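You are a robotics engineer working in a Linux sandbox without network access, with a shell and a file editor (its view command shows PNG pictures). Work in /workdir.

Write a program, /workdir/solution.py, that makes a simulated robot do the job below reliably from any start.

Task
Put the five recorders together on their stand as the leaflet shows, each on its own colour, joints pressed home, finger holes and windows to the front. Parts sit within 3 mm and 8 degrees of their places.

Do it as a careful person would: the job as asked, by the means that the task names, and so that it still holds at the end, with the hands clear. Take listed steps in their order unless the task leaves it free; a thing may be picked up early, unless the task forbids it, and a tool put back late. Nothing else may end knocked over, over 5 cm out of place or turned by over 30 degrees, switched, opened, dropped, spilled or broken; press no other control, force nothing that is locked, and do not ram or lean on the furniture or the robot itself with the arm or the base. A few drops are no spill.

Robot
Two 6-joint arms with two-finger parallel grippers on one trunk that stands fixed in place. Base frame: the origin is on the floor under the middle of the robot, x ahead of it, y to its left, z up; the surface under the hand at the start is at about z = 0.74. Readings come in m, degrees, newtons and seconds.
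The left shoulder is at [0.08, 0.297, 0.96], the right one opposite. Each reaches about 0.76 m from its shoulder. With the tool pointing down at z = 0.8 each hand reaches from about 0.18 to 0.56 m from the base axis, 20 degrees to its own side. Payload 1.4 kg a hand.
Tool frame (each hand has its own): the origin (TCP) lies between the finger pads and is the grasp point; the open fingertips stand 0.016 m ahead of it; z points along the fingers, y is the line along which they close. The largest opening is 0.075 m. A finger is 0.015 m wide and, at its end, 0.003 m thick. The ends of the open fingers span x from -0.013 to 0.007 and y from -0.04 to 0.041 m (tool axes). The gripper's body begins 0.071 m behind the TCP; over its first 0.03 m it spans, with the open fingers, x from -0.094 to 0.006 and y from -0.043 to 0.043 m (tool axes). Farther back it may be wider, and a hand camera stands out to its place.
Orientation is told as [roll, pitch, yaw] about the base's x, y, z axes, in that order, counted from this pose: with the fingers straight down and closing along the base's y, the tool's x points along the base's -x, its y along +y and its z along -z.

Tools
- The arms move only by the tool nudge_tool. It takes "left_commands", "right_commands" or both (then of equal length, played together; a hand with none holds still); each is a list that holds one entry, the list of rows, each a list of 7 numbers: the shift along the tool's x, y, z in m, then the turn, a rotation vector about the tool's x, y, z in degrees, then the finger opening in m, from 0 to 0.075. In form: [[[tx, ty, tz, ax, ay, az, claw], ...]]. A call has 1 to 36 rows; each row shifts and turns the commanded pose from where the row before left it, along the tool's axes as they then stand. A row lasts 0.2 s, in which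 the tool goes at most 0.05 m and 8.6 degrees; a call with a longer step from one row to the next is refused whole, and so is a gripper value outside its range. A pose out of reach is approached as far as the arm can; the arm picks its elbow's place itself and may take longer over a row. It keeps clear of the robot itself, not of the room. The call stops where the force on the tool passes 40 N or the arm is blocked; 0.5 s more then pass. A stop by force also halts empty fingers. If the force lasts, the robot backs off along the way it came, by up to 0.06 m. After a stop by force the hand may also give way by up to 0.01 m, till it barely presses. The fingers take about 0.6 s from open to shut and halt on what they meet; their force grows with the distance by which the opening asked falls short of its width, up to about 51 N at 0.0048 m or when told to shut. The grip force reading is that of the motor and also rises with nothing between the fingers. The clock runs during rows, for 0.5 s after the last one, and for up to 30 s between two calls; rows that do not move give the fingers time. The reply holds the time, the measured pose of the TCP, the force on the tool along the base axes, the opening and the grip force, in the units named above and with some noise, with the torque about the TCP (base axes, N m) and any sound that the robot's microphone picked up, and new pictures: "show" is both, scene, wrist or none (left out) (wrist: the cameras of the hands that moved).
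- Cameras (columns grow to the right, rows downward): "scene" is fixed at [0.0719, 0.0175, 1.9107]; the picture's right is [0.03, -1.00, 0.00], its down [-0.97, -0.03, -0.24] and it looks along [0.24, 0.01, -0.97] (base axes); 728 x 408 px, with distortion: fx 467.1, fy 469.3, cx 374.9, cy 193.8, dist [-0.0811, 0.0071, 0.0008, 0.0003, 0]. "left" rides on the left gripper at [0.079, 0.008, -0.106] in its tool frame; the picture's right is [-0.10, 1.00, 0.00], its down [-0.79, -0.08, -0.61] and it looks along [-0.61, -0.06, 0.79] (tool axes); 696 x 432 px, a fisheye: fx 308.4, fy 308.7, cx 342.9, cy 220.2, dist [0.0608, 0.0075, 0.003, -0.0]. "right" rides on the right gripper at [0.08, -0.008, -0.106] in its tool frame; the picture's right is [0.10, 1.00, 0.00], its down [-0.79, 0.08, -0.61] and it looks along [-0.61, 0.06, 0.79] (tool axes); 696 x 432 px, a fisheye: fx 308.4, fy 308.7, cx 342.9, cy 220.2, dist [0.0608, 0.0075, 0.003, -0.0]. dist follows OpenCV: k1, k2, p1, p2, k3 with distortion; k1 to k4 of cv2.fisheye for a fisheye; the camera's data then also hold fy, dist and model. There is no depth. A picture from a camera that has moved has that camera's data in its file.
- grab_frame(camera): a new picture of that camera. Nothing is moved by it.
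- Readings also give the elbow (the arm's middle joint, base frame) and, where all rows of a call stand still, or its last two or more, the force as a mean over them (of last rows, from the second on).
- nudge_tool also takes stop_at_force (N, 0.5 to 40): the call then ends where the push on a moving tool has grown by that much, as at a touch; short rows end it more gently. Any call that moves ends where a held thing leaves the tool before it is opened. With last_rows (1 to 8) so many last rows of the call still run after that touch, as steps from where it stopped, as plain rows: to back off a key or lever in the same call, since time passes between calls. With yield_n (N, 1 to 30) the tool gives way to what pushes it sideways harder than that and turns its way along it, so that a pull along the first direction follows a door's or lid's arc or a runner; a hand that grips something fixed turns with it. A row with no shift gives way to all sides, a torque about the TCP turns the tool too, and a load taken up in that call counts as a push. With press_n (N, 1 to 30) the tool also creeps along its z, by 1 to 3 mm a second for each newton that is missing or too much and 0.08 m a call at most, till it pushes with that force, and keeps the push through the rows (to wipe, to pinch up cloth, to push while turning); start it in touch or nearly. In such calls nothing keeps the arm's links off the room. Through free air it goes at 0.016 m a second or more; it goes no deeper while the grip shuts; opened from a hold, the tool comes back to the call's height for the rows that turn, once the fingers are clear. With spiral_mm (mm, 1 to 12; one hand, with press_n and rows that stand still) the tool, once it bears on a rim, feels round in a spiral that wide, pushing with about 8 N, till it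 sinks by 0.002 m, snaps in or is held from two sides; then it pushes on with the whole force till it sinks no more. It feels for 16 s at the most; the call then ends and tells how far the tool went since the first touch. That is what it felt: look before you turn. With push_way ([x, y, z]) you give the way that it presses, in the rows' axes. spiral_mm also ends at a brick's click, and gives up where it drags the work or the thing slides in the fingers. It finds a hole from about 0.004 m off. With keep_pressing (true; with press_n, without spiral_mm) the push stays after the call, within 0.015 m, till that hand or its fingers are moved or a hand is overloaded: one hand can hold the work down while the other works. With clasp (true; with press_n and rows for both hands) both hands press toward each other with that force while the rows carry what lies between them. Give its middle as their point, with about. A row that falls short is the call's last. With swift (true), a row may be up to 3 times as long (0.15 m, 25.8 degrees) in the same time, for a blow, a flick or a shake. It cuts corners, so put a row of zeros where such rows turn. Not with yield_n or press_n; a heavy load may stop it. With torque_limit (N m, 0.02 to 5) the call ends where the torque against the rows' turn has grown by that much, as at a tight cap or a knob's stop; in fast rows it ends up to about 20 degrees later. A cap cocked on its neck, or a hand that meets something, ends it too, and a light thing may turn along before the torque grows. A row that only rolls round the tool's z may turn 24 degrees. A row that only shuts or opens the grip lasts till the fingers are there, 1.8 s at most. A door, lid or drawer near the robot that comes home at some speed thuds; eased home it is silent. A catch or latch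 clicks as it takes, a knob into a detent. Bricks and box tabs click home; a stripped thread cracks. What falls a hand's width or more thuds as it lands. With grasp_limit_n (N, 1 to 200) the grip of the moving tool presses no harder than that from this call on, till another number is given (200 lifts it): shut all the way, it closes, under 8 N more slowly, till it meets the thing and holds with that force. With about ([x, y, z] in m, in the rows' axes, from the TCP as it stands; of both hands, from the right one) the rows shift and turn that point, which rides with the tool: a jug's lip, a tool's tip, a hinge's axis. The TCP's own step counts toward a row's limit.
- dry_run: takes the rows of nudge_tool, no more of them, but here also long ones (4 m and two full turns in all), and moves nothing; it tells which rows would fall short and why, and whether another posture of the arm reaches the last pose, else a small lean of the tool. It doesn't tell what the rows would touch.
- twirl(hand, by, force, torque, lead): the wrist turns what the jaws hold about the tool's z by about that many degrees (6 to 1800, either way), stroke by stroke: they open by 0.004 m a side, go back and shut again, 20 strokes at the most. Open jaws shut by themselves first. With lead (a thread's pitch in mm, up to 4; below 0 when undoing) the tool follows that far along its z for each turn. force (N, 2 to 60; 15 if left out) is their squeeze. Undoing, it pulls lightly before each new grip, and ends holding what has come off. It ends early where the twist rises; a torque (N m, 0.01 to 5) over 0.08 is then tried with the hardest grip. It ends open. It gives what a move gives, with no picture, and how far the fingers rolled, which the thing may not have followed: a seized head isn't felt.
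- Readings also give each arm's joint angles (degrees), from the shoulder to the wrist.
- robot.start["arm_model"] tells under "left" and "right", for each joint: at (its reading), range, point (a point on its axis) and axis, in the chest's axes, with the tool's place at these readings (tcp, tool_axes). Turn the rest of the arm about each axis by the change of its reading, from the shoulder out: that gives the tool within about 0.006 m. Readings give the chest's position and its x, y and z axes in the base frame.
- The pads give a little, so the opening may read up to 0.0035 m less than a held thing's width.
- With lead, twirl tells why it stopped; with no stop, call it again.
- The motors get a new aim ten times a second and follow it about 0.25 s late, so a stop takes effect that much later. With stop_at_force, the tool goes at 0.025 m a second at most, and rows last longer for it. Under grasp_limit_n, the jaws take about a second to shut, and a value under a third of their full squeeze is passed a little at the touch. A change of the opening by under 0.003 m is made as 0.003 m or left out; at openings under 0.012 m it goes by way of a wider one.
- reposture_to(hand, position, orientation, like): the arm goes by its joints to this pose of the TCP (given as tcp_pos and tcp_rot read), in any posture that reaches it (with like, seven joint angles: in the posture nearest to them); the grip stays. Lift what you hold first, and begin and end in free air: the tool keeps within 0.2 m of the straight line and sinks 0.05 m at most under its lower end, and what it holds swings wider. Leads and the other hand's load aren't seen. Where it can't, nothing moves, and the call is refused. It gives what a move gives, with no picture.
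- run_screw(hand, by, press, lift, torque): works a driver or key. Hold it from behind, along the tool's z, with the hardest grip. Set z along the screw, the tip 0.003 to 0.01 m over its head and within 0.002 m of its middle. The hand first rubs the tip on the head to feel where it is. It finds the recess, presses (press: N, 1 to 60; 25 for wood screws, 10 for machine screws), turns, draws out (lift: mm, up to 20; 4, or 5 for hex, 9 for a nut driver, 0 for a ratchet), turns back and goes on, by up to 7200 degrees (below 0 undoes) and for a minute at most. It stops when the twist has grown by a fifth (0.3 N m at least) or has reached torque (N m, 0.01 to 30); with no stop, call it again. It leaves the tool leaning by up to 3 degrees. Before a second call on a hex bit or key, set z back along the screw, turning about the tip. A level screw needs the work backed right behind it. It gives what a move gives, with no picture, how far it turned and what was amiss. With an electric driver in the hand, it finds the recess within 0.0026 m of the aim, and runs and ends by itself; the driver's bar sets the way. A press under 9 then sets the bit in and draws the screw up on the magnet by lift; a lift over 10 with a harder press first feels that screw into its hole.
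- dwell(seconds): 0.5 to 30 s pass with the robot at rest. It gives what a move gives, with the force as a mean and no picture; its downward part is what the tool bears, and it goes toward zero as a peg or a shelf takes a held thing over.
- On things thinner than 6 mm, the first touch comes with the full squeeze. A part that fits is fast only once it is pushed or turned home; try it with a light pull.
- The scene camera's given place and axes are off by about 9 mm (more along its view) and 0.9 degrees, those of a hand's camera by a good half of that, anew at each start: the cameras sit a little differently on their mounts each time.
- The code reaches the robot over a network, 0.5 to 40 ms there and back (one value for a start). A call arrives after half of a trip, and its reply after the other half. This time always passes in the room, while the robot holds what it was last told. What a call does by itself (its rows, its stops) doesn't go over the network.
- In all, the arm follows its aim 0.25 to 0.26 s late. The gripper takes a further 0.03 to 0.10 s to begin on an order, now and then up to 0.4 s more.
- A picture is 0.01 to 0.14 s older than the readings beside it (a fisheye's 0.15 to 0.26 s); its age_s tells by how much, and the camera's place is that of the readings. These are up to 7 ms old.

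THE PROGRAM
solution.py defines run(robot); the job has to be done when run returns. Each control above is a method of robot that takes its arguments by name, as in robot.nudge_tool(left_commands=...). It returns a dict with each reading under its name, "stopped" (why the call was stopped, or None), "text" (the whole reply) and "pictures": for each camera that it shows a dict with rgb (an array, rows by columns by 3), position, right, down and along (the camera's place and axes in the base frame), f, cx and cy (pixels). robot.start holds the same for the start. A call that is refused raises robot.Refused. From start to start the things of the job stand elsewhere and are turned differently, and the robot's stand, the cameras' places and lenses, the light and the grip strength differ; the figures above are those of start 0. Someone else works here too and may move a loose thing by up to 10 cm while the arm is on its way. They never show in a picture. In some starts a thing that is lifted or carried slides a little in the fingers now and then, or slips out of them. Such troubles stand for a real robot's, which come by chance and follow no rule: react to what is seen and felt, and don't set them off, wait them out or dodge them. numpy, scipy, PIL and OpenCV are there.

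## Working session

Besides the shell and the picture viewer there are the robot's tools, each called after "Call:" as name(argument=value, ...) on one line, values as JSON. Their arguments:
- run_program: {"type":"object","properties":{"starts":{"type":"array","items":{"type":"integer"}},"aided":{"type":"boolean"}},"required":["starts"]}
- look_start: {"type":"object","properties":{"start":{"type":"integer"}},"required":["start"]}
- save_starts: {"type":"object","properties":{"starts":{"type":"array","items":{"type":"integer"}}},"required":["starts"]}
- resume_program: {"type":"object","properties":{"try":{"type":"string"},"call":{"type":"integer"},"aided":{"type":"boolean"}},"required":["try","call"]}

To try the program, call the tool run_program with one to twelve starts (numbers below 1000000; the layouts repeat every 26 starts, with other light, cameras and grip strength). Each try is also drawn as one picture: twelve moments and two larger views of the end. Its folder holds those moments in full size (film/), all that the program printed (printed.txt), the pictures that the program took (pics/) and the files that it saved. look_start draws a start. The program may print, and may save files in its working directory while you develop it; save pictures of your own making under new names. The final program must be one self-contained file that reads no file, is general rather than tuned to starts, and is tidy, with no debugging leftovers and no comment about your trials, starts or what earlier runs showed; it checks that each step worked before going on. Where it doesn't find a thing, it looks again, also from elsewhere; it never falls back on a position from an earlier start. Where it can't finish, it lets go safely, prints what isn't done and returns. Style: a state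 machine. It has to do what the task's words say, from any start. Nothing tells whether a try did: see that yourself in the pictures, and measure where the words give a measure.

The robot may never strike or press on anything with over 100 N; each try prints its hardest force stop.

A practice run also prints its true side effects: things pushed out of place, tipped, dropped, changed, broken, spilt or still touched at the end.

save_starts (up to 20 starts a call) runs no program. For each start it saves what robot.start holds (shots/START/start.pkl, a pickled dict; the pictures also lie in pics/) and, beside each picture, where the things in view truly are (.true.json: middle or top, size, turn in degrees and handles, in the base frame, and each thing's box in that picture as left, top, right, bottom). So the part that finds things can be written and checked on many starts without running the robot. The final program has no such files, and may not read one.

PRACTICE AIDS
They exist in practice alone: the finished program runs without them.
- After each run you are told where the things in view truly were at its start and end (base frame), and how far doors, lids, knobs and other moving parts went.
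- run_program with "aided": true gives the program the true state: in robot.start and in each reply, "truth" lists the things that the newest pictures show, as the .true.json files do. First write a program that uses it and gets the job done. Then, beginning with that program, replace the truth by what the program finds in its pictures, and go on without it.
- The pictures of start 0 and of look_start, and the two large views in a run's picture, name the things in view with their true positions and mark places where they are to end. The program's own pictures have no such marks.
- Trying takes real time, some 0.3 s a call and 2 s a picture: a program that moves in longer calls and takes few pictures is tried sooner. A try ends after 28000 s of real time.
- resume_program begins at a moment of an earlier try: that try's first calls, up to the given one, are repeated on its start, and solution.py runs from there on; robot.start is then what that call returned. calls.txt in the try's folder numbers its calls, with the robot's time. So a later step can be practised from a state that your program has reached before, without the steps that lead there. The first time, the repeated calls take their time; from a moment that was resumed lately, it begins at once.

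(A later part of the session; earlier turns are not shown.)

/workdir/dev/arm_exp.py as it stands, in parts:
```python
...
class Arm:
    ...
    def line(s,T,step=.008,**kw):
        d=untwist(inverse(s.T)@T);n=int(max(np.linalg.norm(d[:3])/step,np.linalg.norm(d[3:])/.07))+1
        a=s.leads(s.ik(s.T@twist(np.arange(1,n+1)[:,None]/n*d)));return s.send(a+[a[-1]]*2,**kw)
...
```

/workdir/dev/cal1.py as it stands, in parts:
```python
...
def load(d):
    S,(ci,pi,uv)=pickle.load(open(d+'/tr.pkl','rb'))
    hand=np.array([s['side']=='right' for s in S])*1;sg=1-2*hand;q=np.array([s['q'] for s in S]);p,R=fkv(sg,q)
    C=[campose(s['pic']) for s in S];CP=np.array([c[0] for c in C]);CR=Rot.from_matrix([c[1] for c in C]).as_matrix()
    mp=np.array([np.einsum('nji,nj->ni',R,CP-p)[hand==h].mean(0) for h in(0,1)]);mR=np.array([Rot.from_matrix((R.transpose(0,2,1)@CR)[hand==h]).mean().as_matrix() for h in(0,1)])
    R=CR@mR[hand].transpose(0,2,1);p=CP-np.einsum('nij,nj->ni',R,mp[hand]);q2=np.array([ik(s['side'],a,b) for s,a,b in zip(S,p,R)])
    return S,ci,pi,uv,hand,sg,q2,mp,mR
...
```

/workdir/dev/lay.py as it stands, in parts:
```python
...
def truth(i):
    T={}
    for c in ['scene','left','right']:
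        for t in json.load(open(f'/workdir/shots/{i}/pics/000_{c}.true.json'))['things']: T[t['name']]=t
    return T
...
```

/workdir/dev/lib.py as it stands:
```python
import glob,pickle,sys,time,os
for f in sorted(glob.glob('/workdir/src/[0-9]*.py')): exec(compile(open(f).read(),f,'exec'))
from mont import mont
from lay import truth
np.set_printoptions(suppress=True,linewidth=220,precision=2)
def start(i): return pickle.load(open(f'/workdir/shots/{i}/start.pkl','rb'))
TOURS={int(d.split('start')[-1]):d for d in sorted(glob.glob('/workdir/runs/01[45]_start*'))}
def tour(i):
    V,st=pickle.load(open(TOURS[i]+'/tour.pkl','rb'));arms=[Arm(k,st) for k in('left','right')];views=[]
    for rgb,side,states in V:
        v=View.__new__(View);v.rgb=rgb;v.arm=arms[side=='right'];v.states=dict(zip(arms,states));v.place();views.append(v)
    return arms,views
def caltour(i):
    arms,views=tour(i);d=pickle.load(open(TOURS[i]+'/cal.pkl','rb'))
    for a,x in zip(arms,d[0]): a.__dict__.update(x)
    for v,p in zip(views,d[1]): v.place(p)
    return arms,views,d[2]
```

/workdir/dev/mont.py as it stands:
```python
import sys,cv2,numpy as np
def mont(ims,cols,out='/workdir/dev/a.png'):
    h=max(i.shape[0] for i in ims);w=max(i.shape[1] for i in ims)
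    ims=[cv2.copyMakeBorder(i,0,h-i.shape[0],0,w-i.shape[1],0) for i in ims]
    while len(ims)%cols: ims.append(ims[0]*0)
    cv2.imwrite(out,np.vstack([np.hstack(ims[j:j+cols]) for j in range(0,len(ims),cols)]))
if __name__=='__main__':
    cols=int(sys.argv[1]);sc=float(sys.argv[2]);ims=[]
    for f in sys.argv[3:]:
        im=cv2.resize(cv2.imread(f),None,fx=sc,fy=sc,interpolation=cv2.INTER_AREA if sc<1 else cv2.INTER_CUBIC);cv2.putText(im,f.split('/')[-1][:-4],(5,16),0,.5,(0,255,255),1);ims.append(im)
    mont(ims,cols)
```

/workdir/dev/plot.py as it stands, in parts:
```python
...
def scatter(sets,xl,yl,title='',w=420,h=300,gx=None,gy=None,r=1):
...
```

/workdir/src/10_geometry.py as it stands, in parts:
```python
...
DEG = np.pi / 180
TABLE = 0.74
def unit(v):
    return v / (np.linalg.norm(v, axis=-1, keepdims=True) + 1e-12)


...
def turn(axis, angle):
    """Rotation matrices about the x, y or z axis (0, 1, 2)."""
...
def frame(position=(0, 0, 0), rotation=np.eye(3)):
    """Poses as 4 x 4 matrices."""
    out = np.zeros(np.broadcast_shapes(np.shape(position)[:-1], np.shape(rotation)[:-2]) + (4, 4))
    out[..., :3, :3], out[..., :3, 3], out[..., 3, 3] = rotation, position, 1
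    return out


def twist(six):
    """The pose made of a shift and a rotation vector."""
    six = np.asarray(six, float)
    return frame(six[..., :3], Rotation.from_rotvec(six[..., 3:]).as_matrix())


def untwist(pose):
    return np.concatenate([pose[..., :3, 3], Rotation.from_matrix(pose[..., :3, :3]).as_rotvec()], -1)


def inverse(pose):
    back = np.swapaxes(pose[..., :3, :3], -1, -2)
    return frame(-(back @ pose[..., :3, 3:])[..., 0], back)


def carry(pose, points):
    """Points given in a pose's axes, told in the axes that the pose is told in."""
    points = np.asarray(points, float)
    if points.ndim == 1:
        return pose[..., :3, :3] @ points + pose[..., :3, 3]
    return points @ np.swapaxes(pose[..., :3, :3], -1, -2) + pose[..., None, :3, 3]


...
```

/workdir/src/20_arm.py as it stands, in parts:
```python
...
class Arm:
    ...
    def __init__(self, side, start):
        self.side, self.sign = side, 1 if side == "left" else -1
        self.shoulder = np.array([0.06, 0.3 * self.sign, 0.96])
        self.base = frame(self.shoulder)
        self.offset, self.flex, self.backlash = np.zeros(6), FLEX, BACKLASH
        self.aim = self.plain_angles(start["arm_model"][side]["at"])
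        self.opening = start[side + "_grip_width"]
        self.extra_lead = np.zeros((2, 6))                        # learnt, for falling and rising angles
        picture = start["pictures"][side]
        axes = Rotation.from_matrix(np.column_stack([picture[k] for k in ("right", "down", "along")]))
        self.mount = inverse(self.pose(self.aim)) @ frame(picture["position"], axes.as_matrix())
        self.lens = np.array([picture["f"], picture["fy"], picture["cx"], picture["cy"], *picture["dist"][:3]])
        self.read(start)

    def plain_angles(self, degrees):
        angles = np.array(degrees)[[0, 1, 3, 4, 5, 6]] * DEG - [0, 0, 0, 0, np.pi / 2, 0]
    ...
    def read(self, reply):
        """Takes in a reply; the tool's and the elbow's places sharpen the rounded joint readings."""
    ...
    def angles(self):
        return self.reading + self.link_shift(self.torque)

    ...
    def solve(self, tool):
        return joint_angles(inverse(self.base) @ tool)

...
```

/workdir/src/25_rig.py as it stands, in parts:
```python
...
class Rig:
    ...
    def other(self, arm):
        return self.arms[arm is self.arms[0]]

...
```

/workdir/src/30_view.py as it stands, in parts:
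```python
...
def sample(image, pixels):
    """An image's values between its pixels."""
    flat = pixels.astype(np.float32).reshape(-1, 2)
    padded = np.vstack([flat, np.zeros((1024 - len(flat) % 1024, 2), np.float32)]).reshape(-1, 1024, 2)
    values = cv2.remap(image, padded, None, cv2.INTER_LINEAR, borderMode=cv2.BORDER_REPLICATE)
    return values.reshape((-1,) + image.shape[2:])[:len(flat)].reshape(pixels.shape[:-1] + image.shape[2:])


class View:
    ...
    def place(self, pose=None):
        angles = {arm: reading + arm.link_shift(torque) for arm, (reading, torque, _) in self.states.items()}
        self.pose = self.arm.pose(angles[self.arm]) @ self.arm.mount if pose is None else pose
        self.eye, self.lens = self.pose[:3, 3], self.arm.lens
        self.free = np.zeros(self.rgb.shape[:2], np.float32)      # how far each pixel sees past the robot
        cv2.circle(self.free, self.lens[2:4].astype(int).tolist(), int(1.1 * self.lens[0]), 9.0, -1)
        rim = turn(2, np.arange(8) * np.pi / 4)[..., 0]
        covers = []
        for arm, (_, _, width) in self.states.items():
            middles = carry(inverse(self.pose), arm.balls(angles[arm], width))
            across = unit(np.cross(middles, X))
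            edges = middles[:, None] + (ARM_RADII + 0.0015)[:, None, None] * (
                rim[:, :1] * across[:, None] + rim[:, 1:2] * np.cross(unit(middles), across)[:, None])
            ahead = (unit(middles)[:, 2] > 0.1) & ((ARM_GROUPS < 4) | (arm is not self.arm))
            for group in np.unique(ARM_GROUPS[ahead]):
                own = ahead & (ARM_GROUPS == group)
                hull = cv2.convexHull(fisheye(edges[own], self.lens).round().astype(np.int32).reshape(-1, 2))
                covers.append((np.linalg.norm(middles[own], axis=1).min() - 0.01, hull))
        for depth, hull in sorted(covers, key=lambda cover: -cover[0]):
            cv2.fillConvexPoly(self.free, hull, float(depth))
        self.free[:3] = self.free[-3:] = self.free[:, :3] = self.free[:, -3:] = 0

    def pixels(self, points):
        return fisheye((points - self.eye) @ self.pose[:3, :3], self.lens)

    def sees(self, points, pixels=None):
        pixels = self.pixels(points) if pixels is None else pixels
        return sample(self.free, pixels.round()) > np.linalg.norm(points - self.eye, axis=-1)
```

View /workdir/dev/a.png

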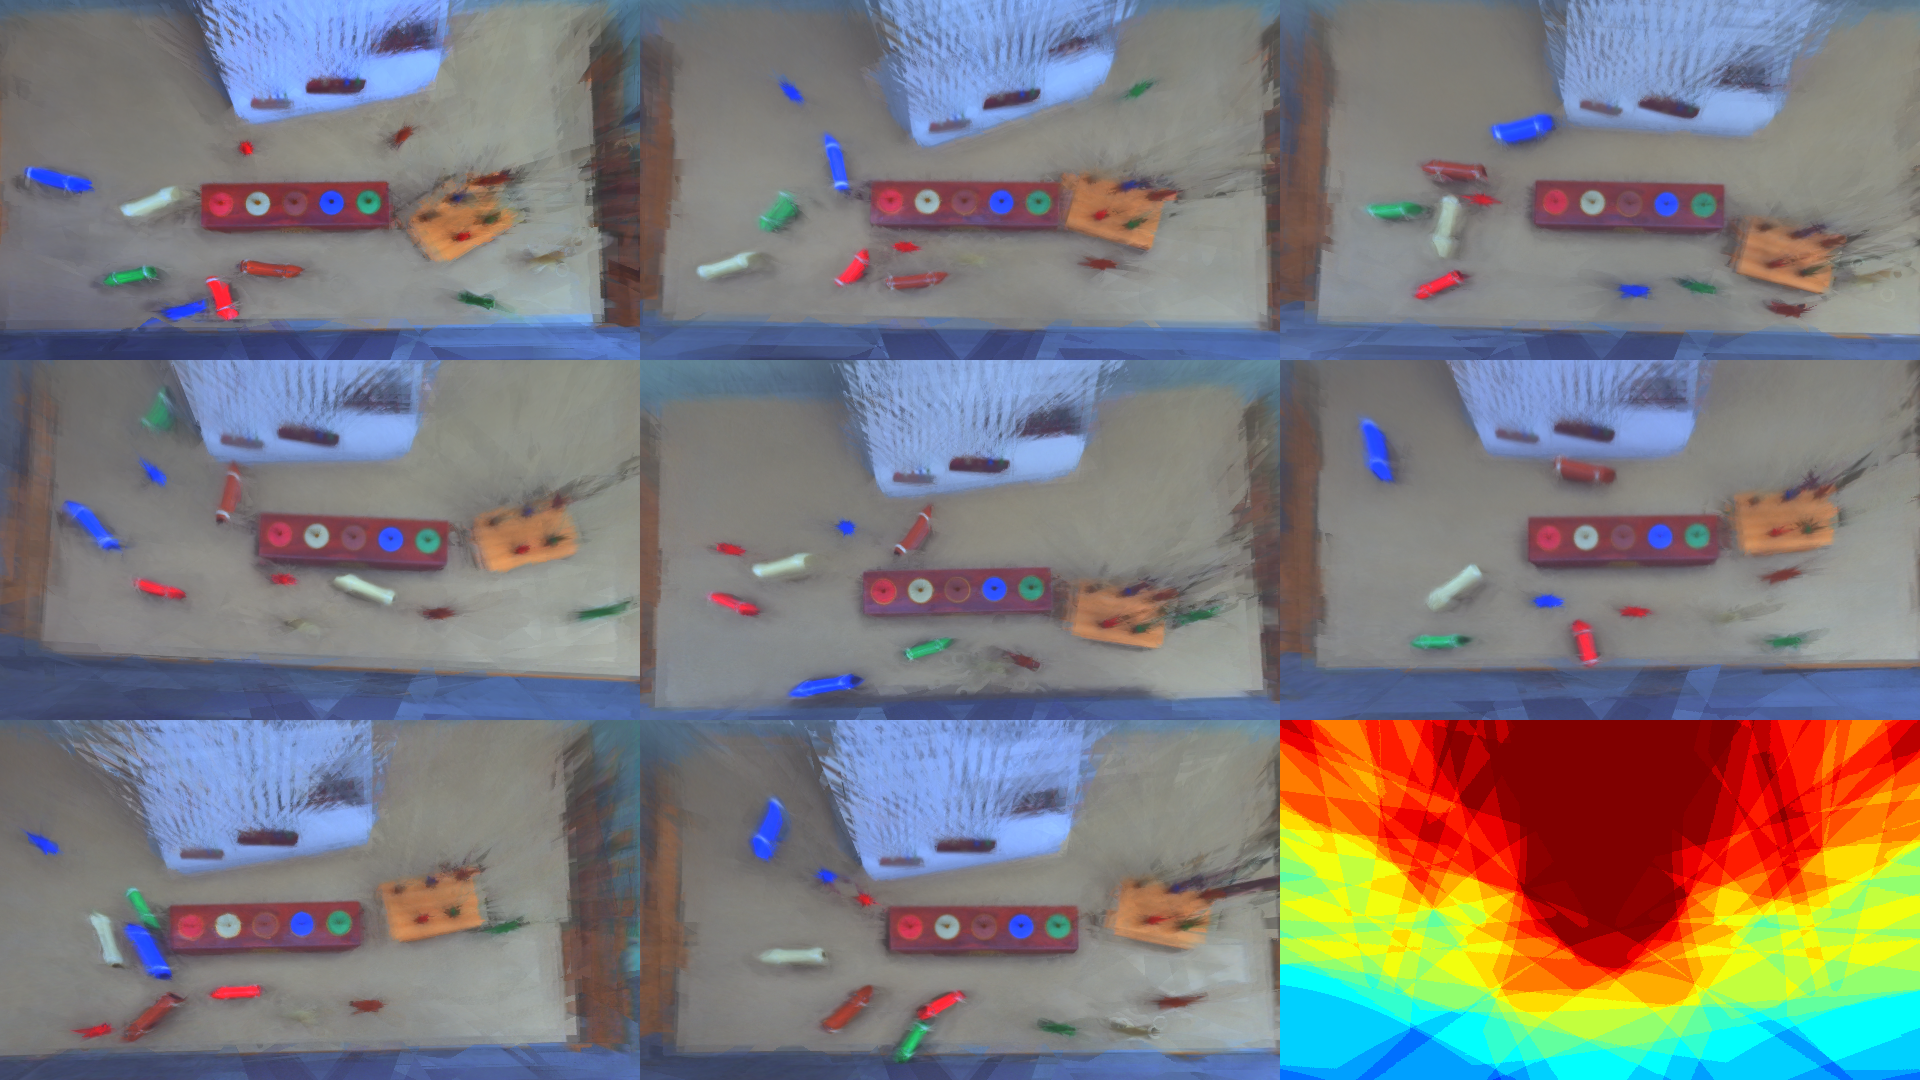

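```bash
cd /workdir/dev; python3 - <<'E'
import pickle
L=pickle.load(open('../runs/009_start0/log.pkl','rb'))
keys={}
for l in L:
    if 'rep' in l:
        for k,v in l['rep'].items(): keys[k]=v
for k,v in keys.items():
    if not k.startswith(('left_','truth')): print(k,':',str(v)[:1200 if k=='text' else 200])
s=pickle.load(open('../shots/0/start.pkl','rb'));print(s.keys())
E
head -5 ../runs/012_start0/calls.txt | cut -c1-200; tail -2 ../runs/016_start24/calls.txt | cut -c1-200
```

```text
stopped : None
text : clock: 100.4
left_tcp_pos: [0.41, 0.2475, 0.8586]
left_tcp_rot: [2.7, -39.0, -73.1]
left_force: [0.6, -0.5, 3.7]
left_ft_torque: [0.04, 0.11, 0.07]
left_grip_width: 0.075
left_grasp_force: 0.0
left_joint angles: [-2.2, 14.6, 0.0, 119.9, 30.8, 53.4, -69.4]
left_elbow: [0.146, 0.3031, 1.216]
right_tcp_pos: [0.4924, 0.1125, 0.9217]
right_tcp_rot: [4.4, -59.0, 20.1]
right_force: [7.4, 6.7, 0.0]
right_ft_torque: [-0.09, 0.06, 0.11]
right_grip_width: 0.0451
right_grasp_force: 0.0
right_joint angles: [47.9, 38.3, 0.0, 84.4, 0.2, 109.2, 14.7]
right_elbow: [0.1829, -0.164, 1.1669]
right joints allow a turn about the tool's z of: [100.0, -130.0]
chest position: [0.0001, -0.0, 0.9602]
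chest axes: [[1.0, 0.0, 0.0], [0.0, 1.0, 0.0], [0.0, 0.0, 1.0]]
clock : 100.4
right_tcp_pos : [0.4924, 0.1125, 0.9217]
right_tcp_rot : [4.4, -59.0, 20.1]
right_force : [7.4, 6.7, 0.0]
right_ft_torque : [-0.09, 0.06, 0.11]
right_grip_width : 0.0451
right_grasp_force : 0.0
right_joint angles : [47.9, 38.3, 0.0, 84.4, 0.2, 109.2, 14.7]
right_elbow : [0.1829, -0.164, 1.1669]
left joints allow a turn about the tool's z of : [40.0, -200.0]
chest position : [0.0001, -0.0, 0.9602]
chest axes : [[1.0, 0.0, 0.0], [0.0, 1.0, 0.0], [0.0, 0.0, 1.0]]
pictures : {}
right joints allow a turn about the tool's z of : [100.0, -130.0]
right_mean force : [4.04, 3.63, -0.6]
dict_keys(['stopped', 'text', 'clock', 'left_tcp_pos', 'left_tcp_rot', 'left_force', 'left_ft_torque', 'left_grip_width', 'left_grasp_force', 'left_joint angles', 'left_elbow', 'right_tcp_pos', 'right_tcp_rot', 'right_force', 'right_ft_torque', 'right_grip_width', 'right_grasp_force', 'right_joint angles', 'right_elbow', 'chest position', 'chest axes', 'pictures', 'arm_model'])
1 5.0 s nudge_tool
2 8.5 s nudge_tool
3 9.2 s nudge_tool
4 10.6 s nudge_tool
5 11.3 s nudge_tool
139 255.2 s nudge_tool
140 255.9 s nudge_tool
```

```bash
cd /workdir/src; cat > 15_parts.py <<'E'


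# --------------------------------------------------------------------- parts

COLOURS = ("red", "cream", "brown", "blue", "green")
KINDS = ("seat", "foot", "body", "head")
SMALL = ("red", "green")
SMALL_SCALE = (0.766, 0.875)                                      # in length and in girth
OWN, IVORY, CORK, BRASS, DARK = range(5)

# Height and radius in mm, and the paint of the stretch that follows.
PROFILES = {
    "seat": [(0, 24.2, OWN), (0, 4.5, BRASS), (39.5, 4.5, BRASS), (42, 3.2, BRASS), (43, 1, BRASS)],
    "foot": [(0, 6, OWN), (0, 15.5, IVORY), (3.3, 15.5, OWN), (10, 12.8, OWN), (20, 10.4, OWN), (30, 9.6, OWN),
             (35, 9.7, OWN), (42, 10.8, OWN), (50, 12.5, OWN), (56, 12.8, OWN), (62, 12.3, OWN), (66, 11.7, OWN),
             (66, 7.4, DARK)],
    "body": [(0, 5, CORK), (0, 7.1, CORK), (13.5, 7.1, OWN), (13.5, 9.3, OWN), (141.5, 11.3, OWN),
             (141.5, 8.6, CORK), (159, 8.6, CORK), (159, 6, DARK)],
    "head": [(0, 9, OWN), (0, 13.8, OWN), (4.8, 15.4, IVORY), (11, 15.4, OWN), (26, 12.1, OWN), (81, 12.7, OWN),
             (86.4, 15.3, IVORY), (90.4, 15.3, OWN), (98, 14.2, OWN), (105, 13.3, OWN), (112, 12, OWN),
             (122, 9.5, OWN), (122, 6, DARK)]}
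BEAK = [(90, -16), (98, -14.2), (105, -6.5), (112, 0.3), (122, 4.5)]      # height, and where the cut-away back lies

# Holes and windows: height in mm, angle from the front in degrees, half height and half width in mm.
MARKS = {
    "seat": [],
    "foot": [(40, -17, 1.7, 1.7), (40, 20, 1.2, 1.2)],
    "body": [(32.5, 0, 2, 2), (52.4, 0, 2.8, 2.8), (70.2, 0, 2.1, 2.1), (89.3, 0, 2.6, 2.6), (107.2, 0, 2.6, 2.6),
             (125.4, 0, 2.3, 2.3)],
    "head": [(79, 0, 1.6, 4.2)]}
AROUND = np.arange(48) * np.pi / 24


class Shape:
    """A turned shape: the origin is at its lower end, z points up it and x to its front."""

    def __init__(self, kind, small):
        long, wide = np.multiply(SMALL_SCALE if small else (1, 1), 0.001)
        self.heights, self.radii, paints = np.transpose(PROFILES[kind]) * [[long], [wide], [1]]
        if kind == "seat":
            self.radii *= 0.001 / wide
        self.length, self.radius = self.heights[-1], self.radii[1:].max()
        self.marks = np.reshape(MARKS[kind], (-1, 4)) * [long, DEG, wide, wide]
        self.beak = np.transpose(BEAK if kind == "head" else [(0, -99)]) * [[long], [wide]]
        self.paints = np.r_[DARK, paints[:-1], DARK].astype(int)
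        x = np.maximum(np.outer(self.radii, np.cos(AROUND)), np.interp(self.heights, *self.beak)[:, None])
        half = np.sqrt(np.abs(self.radii[:, None] ** 2 - x ** 2))
        self.rings = np.stack([x, np.clip(np.outer(self.radii, np.sin(AROUND)), -half, half),
                               self.heights[:, None] + 0 * x], -1)
        self.rounds = np.roll(self.rings, -1, 1) - np.roll(self.rings, 1, 1)
        self.slopes = np.diff(self.rings, axis=0)
        self.normals = unit(np.cross(self.rounds[1:] + self.rounds[:-1], self.slopes))
        bends = np.cross(unit(self.slopes[1:, 0]), unit(self.slopes[:-1, 0]))[:, 1]
        self.corners = np.r_[1, bends, 1] > 0.6

    def radius_at(self, height):
        return np.interp(height, self.heights[1:-1], self.radii[1:-1], left=0, right=0)

    def holds(self, points):
        x, y, z = np.moveaxis(points, -1, 0)
        return (np.hypot(x, y) < self.radius_at(z) - 0.0002) & (x > np.interp(z, *self.beak) + 0.0002)

    def outline(self, eye):
        """Points on the edges that an eye sees, their outward normals, and the paint just inside each."""
        facing = (self.normals * (eye - self.rings[:-1])).sum(-1)
        shown = facing > 0
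        band, spoke = np.nonzero((shown != np.roll(shown, -1, 1)) & (self.slopes[..., 2] > 0))
        counts = np.ceil(self.slopes[band, 0, 2] / 0.004).astype(int)
        share = np.concatenate([(np.arange(n) + 0.5) / n for n in counts] + [[]])[:, None]
        band, spoke = np.repeat(band, counts), np.repeat(spoke, counts)
        beside = (spoke + 1) % len(AROUND)
        mix = (facing[band, spoke] / (facing[band, spoke] - facing[band, beside]))[:, None]
        slope = self.slopes[band, spoke] * (1 - mix) + self.slopes[band, beside] * mix
        flanks = self.rings[band, spoke] * (1 - mix) + self.rings[band, beside] * mix + share * slope
        slope = np.where(shown[band, spoke, None], slope, -slope)

        shown = np.vstack([shown[:1], shown, shown[-1:]])
        below, above = self.paints[:-1, None], self.paints[1:, None]
        edge = np.where(self.corners[:, None], shown[:-1] | shown[1:], shown[:-1] & shown[1:] & (below != above))
        ring, spoke = np.nonzero(edge & (np.arange(len(AROUND)) % 2 == 0) & (np.abs(self.rounds).sum(-1) > 0.001))
        lower = (shown[:-1] & (~shown[1:] | (below <= above)))[ring, spoke]
        rounds = np.where(lower[:, None], -1, 1) * self.rounds[ring, spoke]

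        points, along = np.vstack([flanks, self.rings[ring, spoke]]), np.vstack([slope, rounds])
        paints = self.paints[np.r_[band + 1, ring + 1 - lower]]
        sight = unit(eye - points)
        normals = np.cross(unit(along), sight)
        hidden = self.holds(points + np.geomspace(0.002, 0.06, 9)[:, None, None] * sight).any(0)
        keep = ~hidden & (np.linalg.norm(normals, axis=1) > 0.35)
        return points[keep], unit(normals[keep]), paints[keep]


@dataclass(eq=False)
class Part:
    """A piece of a recorder, or its seat on the stand."""
    colour: str
    kind: str
    shape: Shape
    place: np.ndarray = None          # its pose; while it is held, in the tool's axes
    holder: "Arm" = None

    def __str__(self):
        return f"{self.colour} {self.kind}"

    @property
    def pose(self):
        return self.holder.tool @ self.place if self.holder else self.place

    def pose_in(self, view):
        return view.tools[self.holder] @ self.place if self.holder else self.place

    def point(self, share):
        """The point of its axis at this share of its length."""
        return carry(self.pose, share * self.shape.length * Z)

    @property
    def upright(self):
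        return self.pose[2, 2] > 0.9
E
python3 - <<'E'
import re
s=open('30_view.py').read()
s=s.replace("""        self.pose = self.arm.pose(angles[self.arm]) @ self.arm.mount if pose is None else pose
""","""        self.tools = {arm: arm.pose(angles[arm]) for arm in angles}
        self.pose = self.tools[self.arm] @ self.arm.mount if pose is None else pose
""")
s+='''
    def colours(self, pixels):
        """Colours at these pixels, without the camera's cast."""
        return sample(self.rgb, pixels) * self.arm.gains
'''
open('30_view.py','w').write(s)
s=open('20_arm.py').read()
s=s.replace("""        self.read(start)

    def plain""","""        self.gains = np.ones(3, np.float32)
        self.read(start)

    def plain""")
open('20_arm.py','w').write(s)
E
cat > 40_fitting.py <<'E'


# ------------------------------------------------------------ colour and fit

# Tints as log(red / green), log(blue / green): at their dullest, at their fullest, and how far they scatter.
TINTS = {
    "red": (0.6, 0.0, 1.5, 0.0, 0.12), "cream": (0.05, -0.15, 0.14, -0.36, 0.04),
    "brown": (0.3, -0.2, 0.75, -0.5, 0.1), "blue": (-0.1, 0.25, -0.6, 0.6, 0.12),
    "green": (-0.25, -0.15, -1.0, -0.5, 0.12), "ivory": (0.0, -0.05, 0.12, -0.25, 0.05),
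    "cork": (0.2, -0.2, 0.4, -0.5, 0.08), "brass": (0.15, -0.4, 0.4, -0.9, 0.12),
    "wood": (0.3, -0.4, 0.45, -0.6, 0.06)}
TABLE_TINT = np.array([0.13, 0.0, -0.21])


def likeness(colours, tint):
    """How well colours suit a tint, from 0 to 1."""
    logs = np.log(colours + np.float32(6))
    u, v = logs[..., 0] - logs[..., 1] - tint[..., 0], logs[..., 2] - logs[..., 1] - tint[..., 1]
    du, dv = tint[..., 2] - tint[..., 0], tint[..., 3] - tint[..., 1]
    share = np.clip((u * du + v * dv) / (du * du + dv * dv), 0, 1)
    return np.exp(-0.5 * ((u - share * du) ** 2 + (v - share * dv) ** 2) / tint[..., 4] ** 2)


def balance_colours(arm, views):
    """Takes the cast out of an arm's camera, with the table as its measure."""
    spots = np.stack(np.meshgrid(np.arange(0.2, 0.7, 0.02), np.arange(-0.5, 0.5, 0.02), TABLE), -1).reshape(-1, 3)
    logs = np.log(6.0 + np.vstack([sample(view.rgb, view.pixels(spots))[view.sees(spots)]
                                   for view in views if view.arm is arm]))
    arm.gains = np.exp(TABLE_TINT - np.median(logs - logs[:, 1:2], axis=0)).astype(np.float32)


def in_sight(view, points, others):
    """Which points neither the robot nor one of the other parts hides."""
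    clear = view.sees(points)
    if others:
        poses = np.array([other.pose_in(view) for other in others])
        length, radius = np.array([(other.shape.length, other.shape.radius) for other in others]).T
        ray, foot, axis = unit(points - view.eye), poses[:, :3, 3] - view.eye, poses[:, :3, 2]
        slant, ahead, rise = ray @ axis.T, ray @ foot.T, (foot * axis).sum(1)
        height = np.clip((slant * ahead - rise) / (1.0001 - slant ** 2), radius / 2, length - radius / 2)
        depth = ahead + height * slant
        aside = (foot ** 2).sum(1) + 2 * height * rise + height ** 2 - depth ** 2
        nearer = (depth > 0) & (depth < np.linalg.norm(points - view.eye, axis=-1, keepdims=True) - 0.025)
        clear &= ~(nearer & (aside < radius ** 2)).any(-1)
    return clear


EDGE_STEPS = np.arange(-20, 21)
EDGE_FILTER = np.float32((lambda d: d * np.exp(-d * d / 4.5) / 2.17)(EDGE_STEPS - EDGE_STEPS[4:-4, None]))


def trace(view, points, normals, tints, reach):
    """Edges across an outline: how far out each lies from its point, and how well it suits the part."""
    step = np.maximum(0.5 * np.linalg.norm(points - view.eye, axis=1, keepdims=True) / view.lens[0], reach / 15)
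    middles = view.pixels(points)[:, None]
    across = view.pixels(points + step * normals)[:, None] - middles
    lines, aside = middles + EDGE_STEPS[:, None] * across, 1.3 * unit(across[..., ::-1] * [1, -1])
    colours = view.colours(np.array([lines - aside, lines, lines + aside])).mean(0)
    change = EDGE_FILTER @ colours / (colours.mean((1, 2), keepdims=True) + 25)
    strength = np.sqrt(change.mean(-1) ** 2 + 5 * change.var(-1)) + 1e-6
    before, here, after = strength[:, :-2], strength[:, 1:-1], strength[:, 2:]
    peaks = (here > before) & (here >= after)
    shifts = np.where(peaks, (after - before) / np.where(peaks, 2 * (2 * here - before - after), 1), 0)
    like = likeness(colours, tints[:, None])
    inside, outside = like[:, 1:-9], like[:, 9:-1]
    merit = peaks * here ** 3 / (here ** 2 + 0.035 ** 2) / cv2.dilate(here, np.ones((1, 13)))
    return (EDGE_STEPS[5:-5] + shifts) * step, merit * (0.15 + 0.85 * inside) * (1 - 0.6 * outside)


def fit(slacks, views, others=(), reach=0.004):
    """Lays the outlines of parts on the edges in the views; returns how well each is borne out.

    slacks gives each part's freedom: some axes, and the spread of its shift and turn in them.
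    """
    parts = list(slacks)
    first = [part.place for part in parts]
    firmness = np.concatenate([slacks[part][1] for part in parts] + [[0.0005] * 3 * len(views)]) ** -2.0
    values, support = np.zeros(len(firmness)), np.zeros(len(parts))
    for blur in reach * 0.4 ** np.arange(int(np.log(0.0005 / reach) / np.log(0.4)) + 1):
        lines = []
        for (i, part), (j, view) in itertools.product(enumerate(parts), enumerate(views)):
            pose = part.pose_in(view)
            points, normals, paints = part.shape.outline(carry(inverse(pose), view.eye))
            points, normals = carry(pose, points), normals @ pose[:3, :3].T
            seen = in_sight(view, points + 0.001 * normals, [other for other in others if other is not part])
            if seen.sum() < 6:
                continue
            points, normals = points[seen], normals[seen]
            tints = np.array([TINTS[name] for name in (part.colour, "ivory", "cork", "brass")])[paints[seen]]
            axes = pose @ inverse(part.place) @ slacks[part][0]
            rates = np.zeros((len(points), len(values)))
            rates[:, 6 * i:][:, :3] = normals @ axes[:3, :3]
            rates[:, 6 * i:][:, 3:6] = np.cross(points - axes[:3, 3], normals) @ axes[:3, :3]
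            offsets, merits = trace(view, points, normals, tints, 2 * blur)
            offsets += (rates @ values)[:, None]
            rates[:, 6 * len(parts) + 3 * j:][:, :3] = normals
            grain = np.linalg.norm(points - view.eye, axis=1) / view.lens[0]
            lines.append((rates, offsets, merits, grain, np.full(len(points), i)))
        if not lines:
            break
        rates, offsets, merits, grain, owner = map(np.concatenate, zip(*lines))
        for share in np.geomspace(1, 0.35, 6):
            width = np.hypot(0.7 * blur * share, 0.5 * grain)
            pulls = merits * np.exp(-0.5 * ((offsets - (rates @ values)[:, None]) / width[:, None]) ** 2)
            total = pulls.sum(1)
            weighted = rates.T / (total + 0.15) / (2 * width) ** 2
            values = np.linalg.solve(weighted * total @ rates + np.diag(firmness), weighted @ (pulls * offsets).sum(1))
        for i, part in enumerate(parts):
            part.place = slacks[part][0] @ twist(values[6 * i:][:6]) @ inverse(slacks[part][0]) @ first[i]
            support[i] = (total / (total + 0.15) / grain)[owner == i].sum() / ((1 / grain)[owner == i].sum() + 5000)
    return support
E
cat > ../dev/vis.py <<'E'
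from lib import *
import dataclasses
SHAPES={(k,s):Shape(k,s) for k in KINDS for s in(False,True)}
def mkpart(n,pose=None):
    c,k=n.split()[0],n.split()[-1];return Part(c,k,SHAPES[k,c in SMALL],pose)
def true_part(t):
    p=mkpart(t['name']);a=t['yaw']*DEG
    R=turn(2,a-np.pi/2) if t['tilt']<20 else turn(2,a)@np.column_stack([np.cross(Z,-X),Z,-X])
    p.place=frame(t['centre'],R)@frame(-p.shape.length/2*Z);return p
def overlay(v,parts,size=220,others=(),span=None,draw=True):
    p=parts[0];pose=p.pose_in(v);c=carry(pose,p.shape.length/2*Z);span=span or p.shape.length*1.15+.02
    w=unit(c-v.eye);side=unit(np.cross(w,pose[:3,2]));up=np.cross(side,w);g=(np.arange(size)-(size-1)/2)*span/size;n=size*6//10;h=g[(size-n)//2:][:n]
    im=cv2.remap(v.rgb,v.pixels(c+h[None,:,None]*side-g[:,None,None]*up).astype(np.float32),None,cv2.INTER_CUBIC);im=(255*(im/255.)**.75).astype(np.uint8)[...,::-1].copy()
    for p in parts if draw else ():
        pose=p.pose_in(v);P,N,K=p.shape.outline(carry(inverse(pose),v.eye));P=carry(pose,P)
        if not len(P): continue
        ok=in_sight(v,P,[o for o in others if o is not p]);m=p.shape.marks
        if len(m):
            r=p.shape.radius_at(m[:,0]);M=carry(pose,np.c_[r*np.cos(m[:,1]),r*np.sin(m[:,1]),m[:,0]])
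            if pose[:3,0]@w<0: P=np.vstack([P,M]);K=np.r_[K,[4]*len(M)];ok=np.r_[ok,[True]*len(M)]
        d=P-v.eye;d=d/(d@w)[:,None]*np.linalg.norm(c-v.eye)
        for q,k,o in zip(d,K,ok): cv2.circle(im,(int(((q@side-h[0])*size/span)*16),int(((-q@up-g[0])*size/span)*16)),8,[(0,255,255),(255,0,255),(255,255,0),(255,255,0),(0,255,0)][k] if o else (0,0,255),-1,cv2.LINE_AA,4)
    return im
def near_views(p,views,n=8):
    c=p.point(.5);ok=[v for v in views if v.sees(np.array([p.point(.2),p.point(.8)])).all()];return sorted(ok,key=lambda v:np.linalg.norm(v.eye-c))[:n]
E
cd ../dev; cat > p6.py <<'E'
from vis import *
i=int(sys.argv[1]);arms,views,P=caltour(i)
for a in arms: balance_colours(a,views)
parts=[true_part(t) for n,t in truth(i).items() if 'recorder ' in n and 'stand' not in n];ims=[]
for p in parts:
    c=p.point(.5);V=near_views(p,views);t=time.time()
    s=fit({p:(frame(c),[.01]*3+[.03,.03,.05])},V,parts,.012);print(p,s,(p.point(.5)-c)*1e3,np.degrees(p.pose[:3,2]),round(time.time()-t,2))
    ims+=[overlay(v,[p],260,parts) for v in V[:4:3]]
mont(ims,12)
E
python3 p6.py 0
```

```text
red foot [0.55] [-5.4   3.06 -7.84] [ 0.51 -0.1  57.29] 0.04
cream foot [0.53] [ 2.99 -0.09 -4.59] [ 0.1  -0.62 57.29] 0.04
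brown foot [0.59] [-1.27  3.62 -8.9 ] [ 0.53  0.02 57.29] 0.04
blue foot [0.61] [-6.03 -1.37 -2.22] [ 1.06  0.05 57.29] 0.04
green foot [0.49] [ 0.63 -0.32 -2.33] [ 0.75 -0.55 57.29] 0.03
red body [0.56] [ 1.2   1.17 -4.15] [ 1.02  0.01 57.29] 0.05
red head [0.61] [-6.06 -0.82 -2.86] [-53.54 -20.33   1.88] 0.04
cream body [0.57] [ 0.31  0.74 -4.88] [ 1.05  0.03 57.29] 0.05
cream head [0.47] [-7.57  1.09 -5.92] [ 21.45 -53.12   0.92] 0.05
brown body [0.67] [ 2.42  2.5  -6.36] [ 0.87  0.04 57.29] 0.05
brown head [0.59] [-4.46 -0.89 -4.  ] [ -6.75 -56.89   1.04] 0.05
blue body [0.62] [ 1.19  2.13 -5.41] [ 0.93  0.01 57.29] 0.05
blue head [0.56] [-9.09  1.03 -8.13] [-14.48 -55.41   1.55] 0.04
green body [0.52] [ 1.62  1.55 -4.62] [ 1.    0.19 57.29] 0.05
green head [0.49] [-7.97  0.07 -3.64] [-12.07  56.     1.07] 0.05
```

View /workdir/dev/a.png

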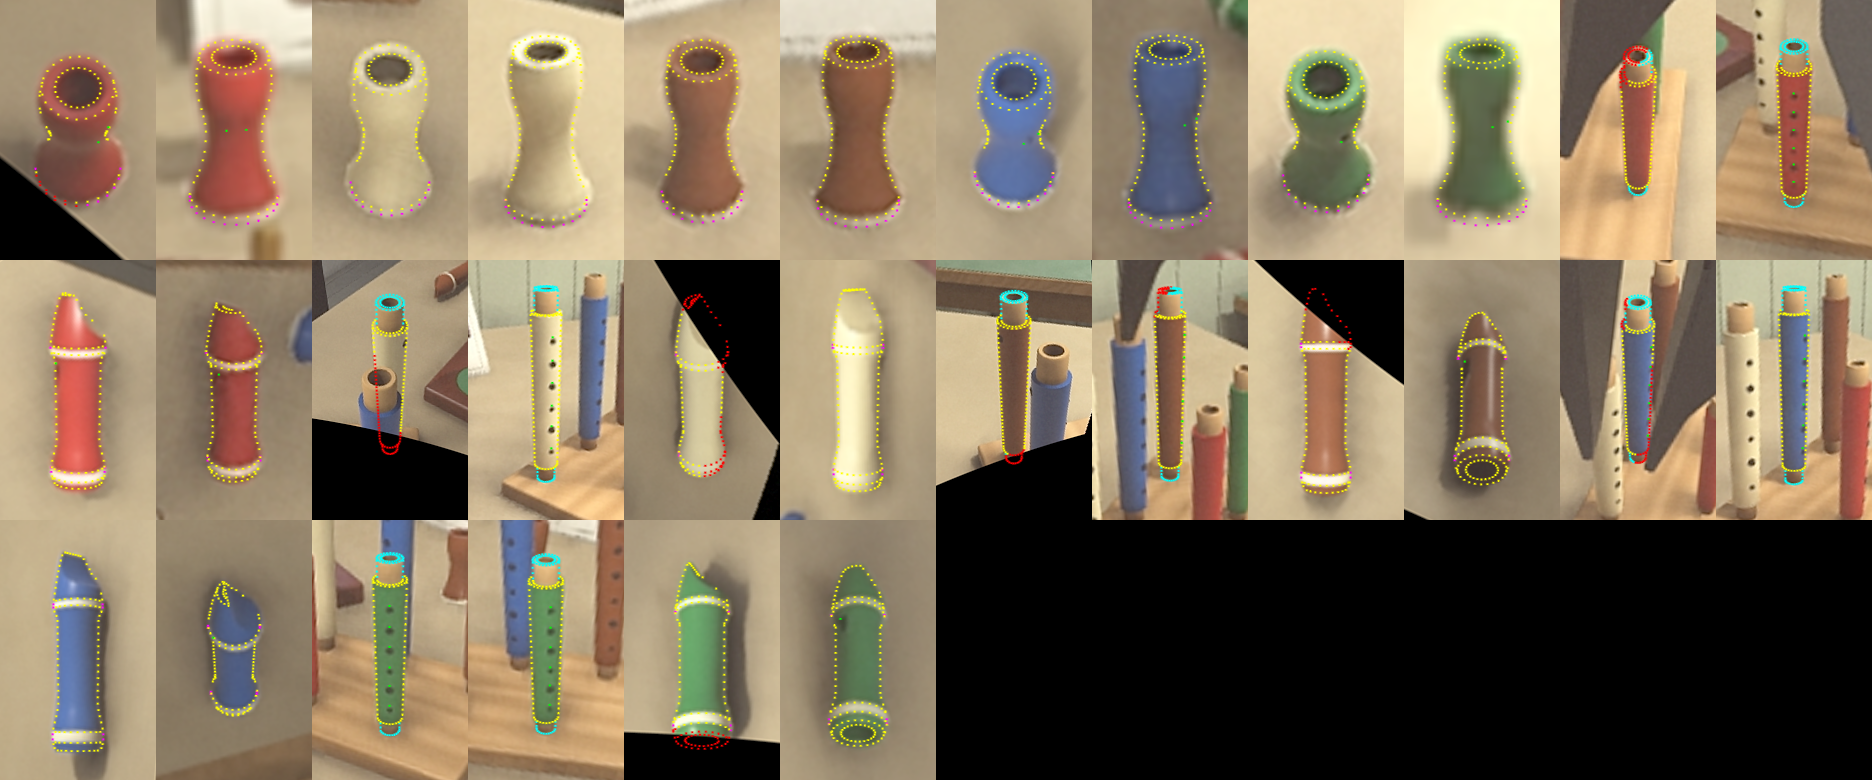

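```bash
cd /workdir/dev; cat > p7.py <<'E'
from vis import *
from old import shots
import collections
R=collections.defaultdict(list);C=collections.defaultdict(list)
def collect(p,v,others):
    pose=p.pose_in(v);L,M,K=p.shape.outline(carry(inverse(pose),v.eye));P=carry(pose,L);N=M@pose[:3,:3].T;ok=in_sight(v,P,[o for o in others if o is not p])
    if ok.sum()<20: return
    L,M,K,P,N=L[ok],M[ok],K[ok],P[ok],N[ok];dist=np.linalg.norm(P-v.eye,axis=1)
    if dist.mean()<.3:
        d,m=trace(v,P,N,np.array([TINTS[n] for n in(p.colour,'ivory','cork','brass')])[K],.001);w=m*np.exp(-.5*(d/.0012)**2);b=w.argmax(1);k=np.arange(len(b));g=w[k,b]>.15
        R[p.kind,p.colour in SMALL]+=list(np.c_[L,M,d[k,b],K][g])
    s=np.linspace(.25,.62,12)*p.shape.length;e=carry(inverse(pose),v.eye);a=np.arctan2(e[1],e[0])+np.linspace(-.9,.9,12)[np.random.permutation(12)]
    sets=[(p.colour,s,p.shape.radius_at(s))] if p.kind!='seat' else [('disc '+p.colour,0*s,0*s+.017),('brass',s,0*s+.0045)]
    if p.kind=='body': s=0*s+.945*p.shape.length;sets+=[('cork',s,p.shape.radius_at(s)),('wood',0*s,0*s+.02)]
    if p.kind=='head': s=0*s+.065*p.shape.length;sets+=[('ivory',s,p.shape.radius_at(s))]
    if p.kind=='seat': sets+=[('stand',0*s,0*s+.034)]
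    for n,s,r in sets:
        Q=carry(pose,np.c_[r*np.cos(a),r*np.sin(a),s]);ok=in_sight(v,Q,[o for o in others if o is not p])
        if abs(unit(e)[2])<.85: c=np.log(v.colours(v.pixels(Q))[ok]+6);C[n]+=list(np.c_[(c-c[:,1:2])[:,::2],c.mean(1)])
for i in TOURS:
    arms,views,P=caltour(i)
    for a in arms: balance_colours(a,views)
    T=truth(i);parts=[true_part(t) for n,t in T.items() if n.split()[-1] in KINDS];A=[];B=[];S=[]
    for p in parts:
        c=p.point(.5);V=near_views(p,views);S+=list(fit({p:(frame(c),[.02]*3+[.05,.05,.08])},V,parts,.03));A.append(c);B.append(p.point(.5))
    A=np.array(A);B=np.array(B);g=np.array(S)>.42
    Rm=Rotation.align_vectors(B[g]-B[g].mean(0),A[g]-A[g].mean(0))[0].as_matrix();W=frame(B[g].mean(0)-Rm@A[g].mean(0),Rm)
    parts=[true_part(t) for n,t in T.items() if n.split()[-1] in KINDS];S=[]
    for p in parts: p.place=W@p.place
    for p in parts:
        V=near_views(p,views);S+=list(fit({p:(frame(p.point(.5)),[.02]*3+[.05,.05,.08])},V,parts,.006))
        for v in V: collect(p,v,parts)
    B=np.array([p.point(.5) for p in parts]);a=carry(W,A);a-=a.mean(0);b=B-B.mean(0);sc=(a*b).sum()/(a*a).sum()
    print(i,g.sum(),len(g),'minS %.2f'%min(S),untwist(W)[3:]/DEG,(B-A).mean(0)*1e3,'scale %.4f'%sc,'rms',(b-sc*a).std(0)*1e3)
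    best=[]
    for x,y in itertools.product((.4,.45,.5,.55),(-.05,0,.05,.1)):
        q=carry(W,np.array([[x-.015,y+.074*(2-k),.764] for k in range(5)]));t=np.array([TINTS[c] for c in COLOURS])
        best.append((sum((likeness(v.colours(v.pixels(q)),t)*v.sees(q))[[0,3,4]].sum() for v in views),x,y))
    _,x,y=max(best);seats=[mkpart(c+' seat',W@frame([x,y+.074*(2-k),.764])) for k,c in enumerate(COLOURS)]
    for p in seats:
        V=near_views(p,views);s=fit({p:(frame(p.point(0)),[.02]*3+[.001]*3)},V,parts,.006)
        for v in V: collect(p,v,parts)
    q=carry(inverse(W),np.array([p.point(0) for p in seats]))*1e3;print('   stand',x,y,q.mean(0),np.diff(q[:,1])/sc,q[0,0]-q[-1,0])
    pickle.dump(dict(W=W,parts={str(p):p.place for p in parts+seats}),open(TOURS[i]+'/ref.pkl','wb'))
pickle.dump((dict(R),dict(C)),open('res.pkl','wb'))
E
python3 p7.py; cat > p8.py <<'E'
from vis import *
R,C=pickle.load(open('res.pkl','rb'))
for (k,sm),r in sorted(R.items()):
    r=np.array(r);sh=SHAPES[k,sm];rad=np.hypot(r[:,0],r[:,1]);mr=(r[:,:2]*r[:,3:5]).sum(1)/rad;mz=r[:,5];d=r[:,6]*1e3;out=[];sc=SMALL_SCALE if sm else (1,1);on=np.zeros(len(r),bool)
    for h,q in zip(sh.heights,sh.radii):
        m=(abs(r[:,2]-h)<1e-6)&(abs(rad-q)<1e-5);on|=abs(r[:,2]-h)<1e-6
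        if m.sum()>30: A=np.c_[mz[m],mr[m]];x=np.linalg.solve(A.T@A+np.eye(2),A.T@d[m]);out.append('(%.1f%+.1f,%.1f%+.1f)'%(h*1e3/sc[0],x[0]/sc[0],q*1e3/sc[1],x[1]/sc[1]))
    print(k,sm,*out);out=[]
    for h in np.unique(r[~on,2].round(5))[::1 if k in('foot','seat') else 2]:
        m=(abs(r[:,2]-h)<1e-5)&~on
        if m.sum()>10: out.append('%d:%+.1f'%(h*1e3/sc[0],np.median(d[m])/sc[1]))
    print('    ',*out)
im=np.full((700,1000,3),255,np.uint8);rng=np.random.default_rng(1);f=lambda u,v:(int(400+u*330),int(280-v*330))
for u in np.arange(-1.2,1.8,.2): cv2.line(im,f(u,-2),f(u,2),(220,220,220) if abs(u)>.01 else (0,0,0));cv2.line(im,f(-2,u),f(2,u),(220,220,220) if abs(u)>.01 else (0,0,0))
for n,c in C.items():
    c=np.array(c);col=rng.integers(0,220,3).tolist()
    for u,v,_ in c[rng.permutation(len(c))[:900]]: cv2.circle(im,f(u,v),1,col,-1)
    C[n]=(c,col)
for n,(c,col) in C.items():
    m=np.median(c[:,:2],0);g=np.linalg.norm(c[:,:2]-m,axis=1);g=g<np.percentile(g,93);e=np.linalg.eigh(np.cov(c[g,:2].T))[1];t=(c[:,:2]-m)@e
    cv2.putText(im,n,f(*m),0,.5,(0,0,0));print(n,m+e[:,1]*np.percentile(t[:,1],5),m+e[:,1]*np.percentile(t[:,1],95),'%.3f'%np.percentile(abs(t[:,0]),90),end=' | ')
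cv2.imwrite('a.png',im)
E
python3 p8.py
```

```text
1 15 15 minS 0.47 [-0.23  0.94 -0.75] [-0.87 -7.93 -5.73] scale 1.0004 rms [0.41 0.48 0.52]
   stand 0.45 0 [450.27   0.16 764.39] [-73.74 -74.15 -74.11 -73.97] -0.46037404507757174
0 15 15 minS 0.47 [-0.05  1.01  0.69] [-2.51  0.89 -5.05] scale 0.9991 rms [0.32 0.43 0.49]
   stand 0.45 0.05 [450.29  50.02 764.34] [-74.42 -73.89 -73.76 -74.1 ] 0.016363664105483622
11 15 15 minS 0.43 [0.01 0.72 0.79] [-3.17  4.44 -1.48] scale 1.0002 rms [0.39 0.45 0.4 ]
   stand 0.5 -0.05 [500.31 -50.01 764.29] [-73.78 -73.96 -74.04 -74.29] -0.21069601193715926
13 15 15 minS 0.47 [0.13 0.64 1.42] [-9.17 10.18 -0.23] scale 0.9992 rms [0.43 0.36 0.44]
   stand 0.45 0.1 [450.02  99.67 764.17] [-74.22 -74.05 -73.71 -74.01] -0.07308587701146507
18 15 15 minS 0.43 [0.13 1.01 0.41] [-11.08   2.49  -3.86] scale 0.9996 rms [0.66 0.31 0.64]
   stand 0.45 -0.05 [450.   -50.37 764.58] [-73.89 -74.16 -73.85 -73.89] -0.11955790470545935
20 15 15 minS 0.49 [ 0.12  0.94 -0.57] [-12.34  -2.92  -2.26] scale 0.9998 rms [0.46 0.53 0.41]
   stand 0.55 0.05 [550.3   50.23 764.06] [-74.04 -74.01 -73.86 -74.03] 0.09297894138455831
21 15 15 minS 0.47 [-0.12  0.56 -0.56] [-3.76 -5.19 -0.83] scale 0.9997 rms [0.42 0.42 0.44]
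   stand 0.4 0.05 [399.98  49.94 764.58] [-74.49 -73.49 -74.1  -73.94] 0.3479355135980313
22 15 15 minS 0.47 [0.09 0.82 0.28] [-6.47  0.6  -4.65] scale 0.9988 rms [0.27 0.41 0.33]
   stand 0.45 0.05 [449.98  50.06 764.6 ] [-74.3  -73.55 -73.95 -73.82] 0.1041893267779983
24 15 15 minS 0.47 [0.11 0.64 1.32] [-12.74  10.18   3.96] scale 1.0005 rms [0.36 0.32 0.36]
   stand 0.5 -0.05 [500.05 -49.98 764.37] [-73.58 -73.65 -74.19 -73.98] -0.6300613334132663
4 15 15 minS 0.47 [ 0.01  1.   -1.26] [-7.17 -6.55 -0.51] scale 0.9991 rms [0.49 0.41 0.57]
   stand 0.45 -0.05 [449.88 -49.92 764.26] [-73.91 -74.1  -73.83 -74.32] -0.013931714469947565
6 14 15 minS 0.43 [-0.11  0.68 -2.61] [ -4.26 -16.44  -4.14] scale 1.0015 rms [0.38 0.34 0.35]
   stand 0.5 -0.05 [499.92 -49.87 764.43] [-73.96 -74.08 -73.7  -73.9 ] -0.6238474781403056
9 15 15 minS 0.49 [0.03 1.24 1.39] [-6.68  5.1  -4.18] scale 0.9990 rms [0.2  0.3  0.33]
   stand 0.4 0 [399.94   0.18 764.79] [-73.99 -73.67 -74.16 -73.75] 0.2173525877814768
body False (0.0-0.1,7.1+0.2) (13.5-1.0,9.3+0.2) (141.5+1.2,11.3-0.3) (141.5-0.3,8.6+0.1) (159.0+0.0,8.6-0.3) (159.0-0.7,6.0-0.4)
     1:+0.5 15:+0.2 23:+0.3 31:+0.2 39:+0.2 47:+0.3 55:+0.2 63:+0.2 71:+0.2 79:+0.2 87:+0.2 95:+0.3 103:+0.4 111:+0.2 119:+0.2 127:+0.2 135:+0.1 143:+0.1 150:+0.3 157:+0.2
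body True (13.5-1.7,9.3+0.1) (141.5+1.5,11.3-0.2) (141.5-0.6,8.6-0.1) (159.0-0.5,8.6-0.6) (159.0-0.5,6.0-0.6)
     41:+0.2 51:+0.3 62:+0.2 72:+0.1 77:+0.1 87:+0.1 97:+0.1 108:+0.1 118:+0.1 128:+0.1 138:+0.4 148:+0.3 156:+0.4
seat False
    
red [ 0.92 -0.11] [ 0.48 -0.12] 0.061 | cream [ 0.16 -0.27] [ 0.06 -0.21] 0.032 | brown [ 0.47 -0.29] [ 0.28 -0.15] 0.050 | blue [0.06 0.13] [-0.2   0.44] 0.035 | green [-0.02 -0.29] [-0.41 -0.43] 0.065 | cork [ 0.26 -0.39] [ 0.24 -0.27] 0.027 | wood [ 0.27 -0.38] [ 0.24 -0.28] 0.020 | ivory [ 0.19 -0.15] [-0.02 -0.14] 0.078 | disc red [ 0.75 -0.07] [ 0.48 -0.06] 0.024 | brass [ 0.53 -0.25] [ 0.03 -0.35] 0.201 | stand [ 0.45 -0.18] [ 0.18 -0.02] 0.051 | disc cream [ 0.09 -0.23] [ 0.06 -0.18] 0.016 | disc brown [ 0.4 -0.2] [ 0.26 -0.11] 0.028 | disc blue [-0.06  0.27] [-0.17  0.45] 0.024 | disc green [-0.16 -0.24] [-0.35 -0.36] 0.025 | 
```

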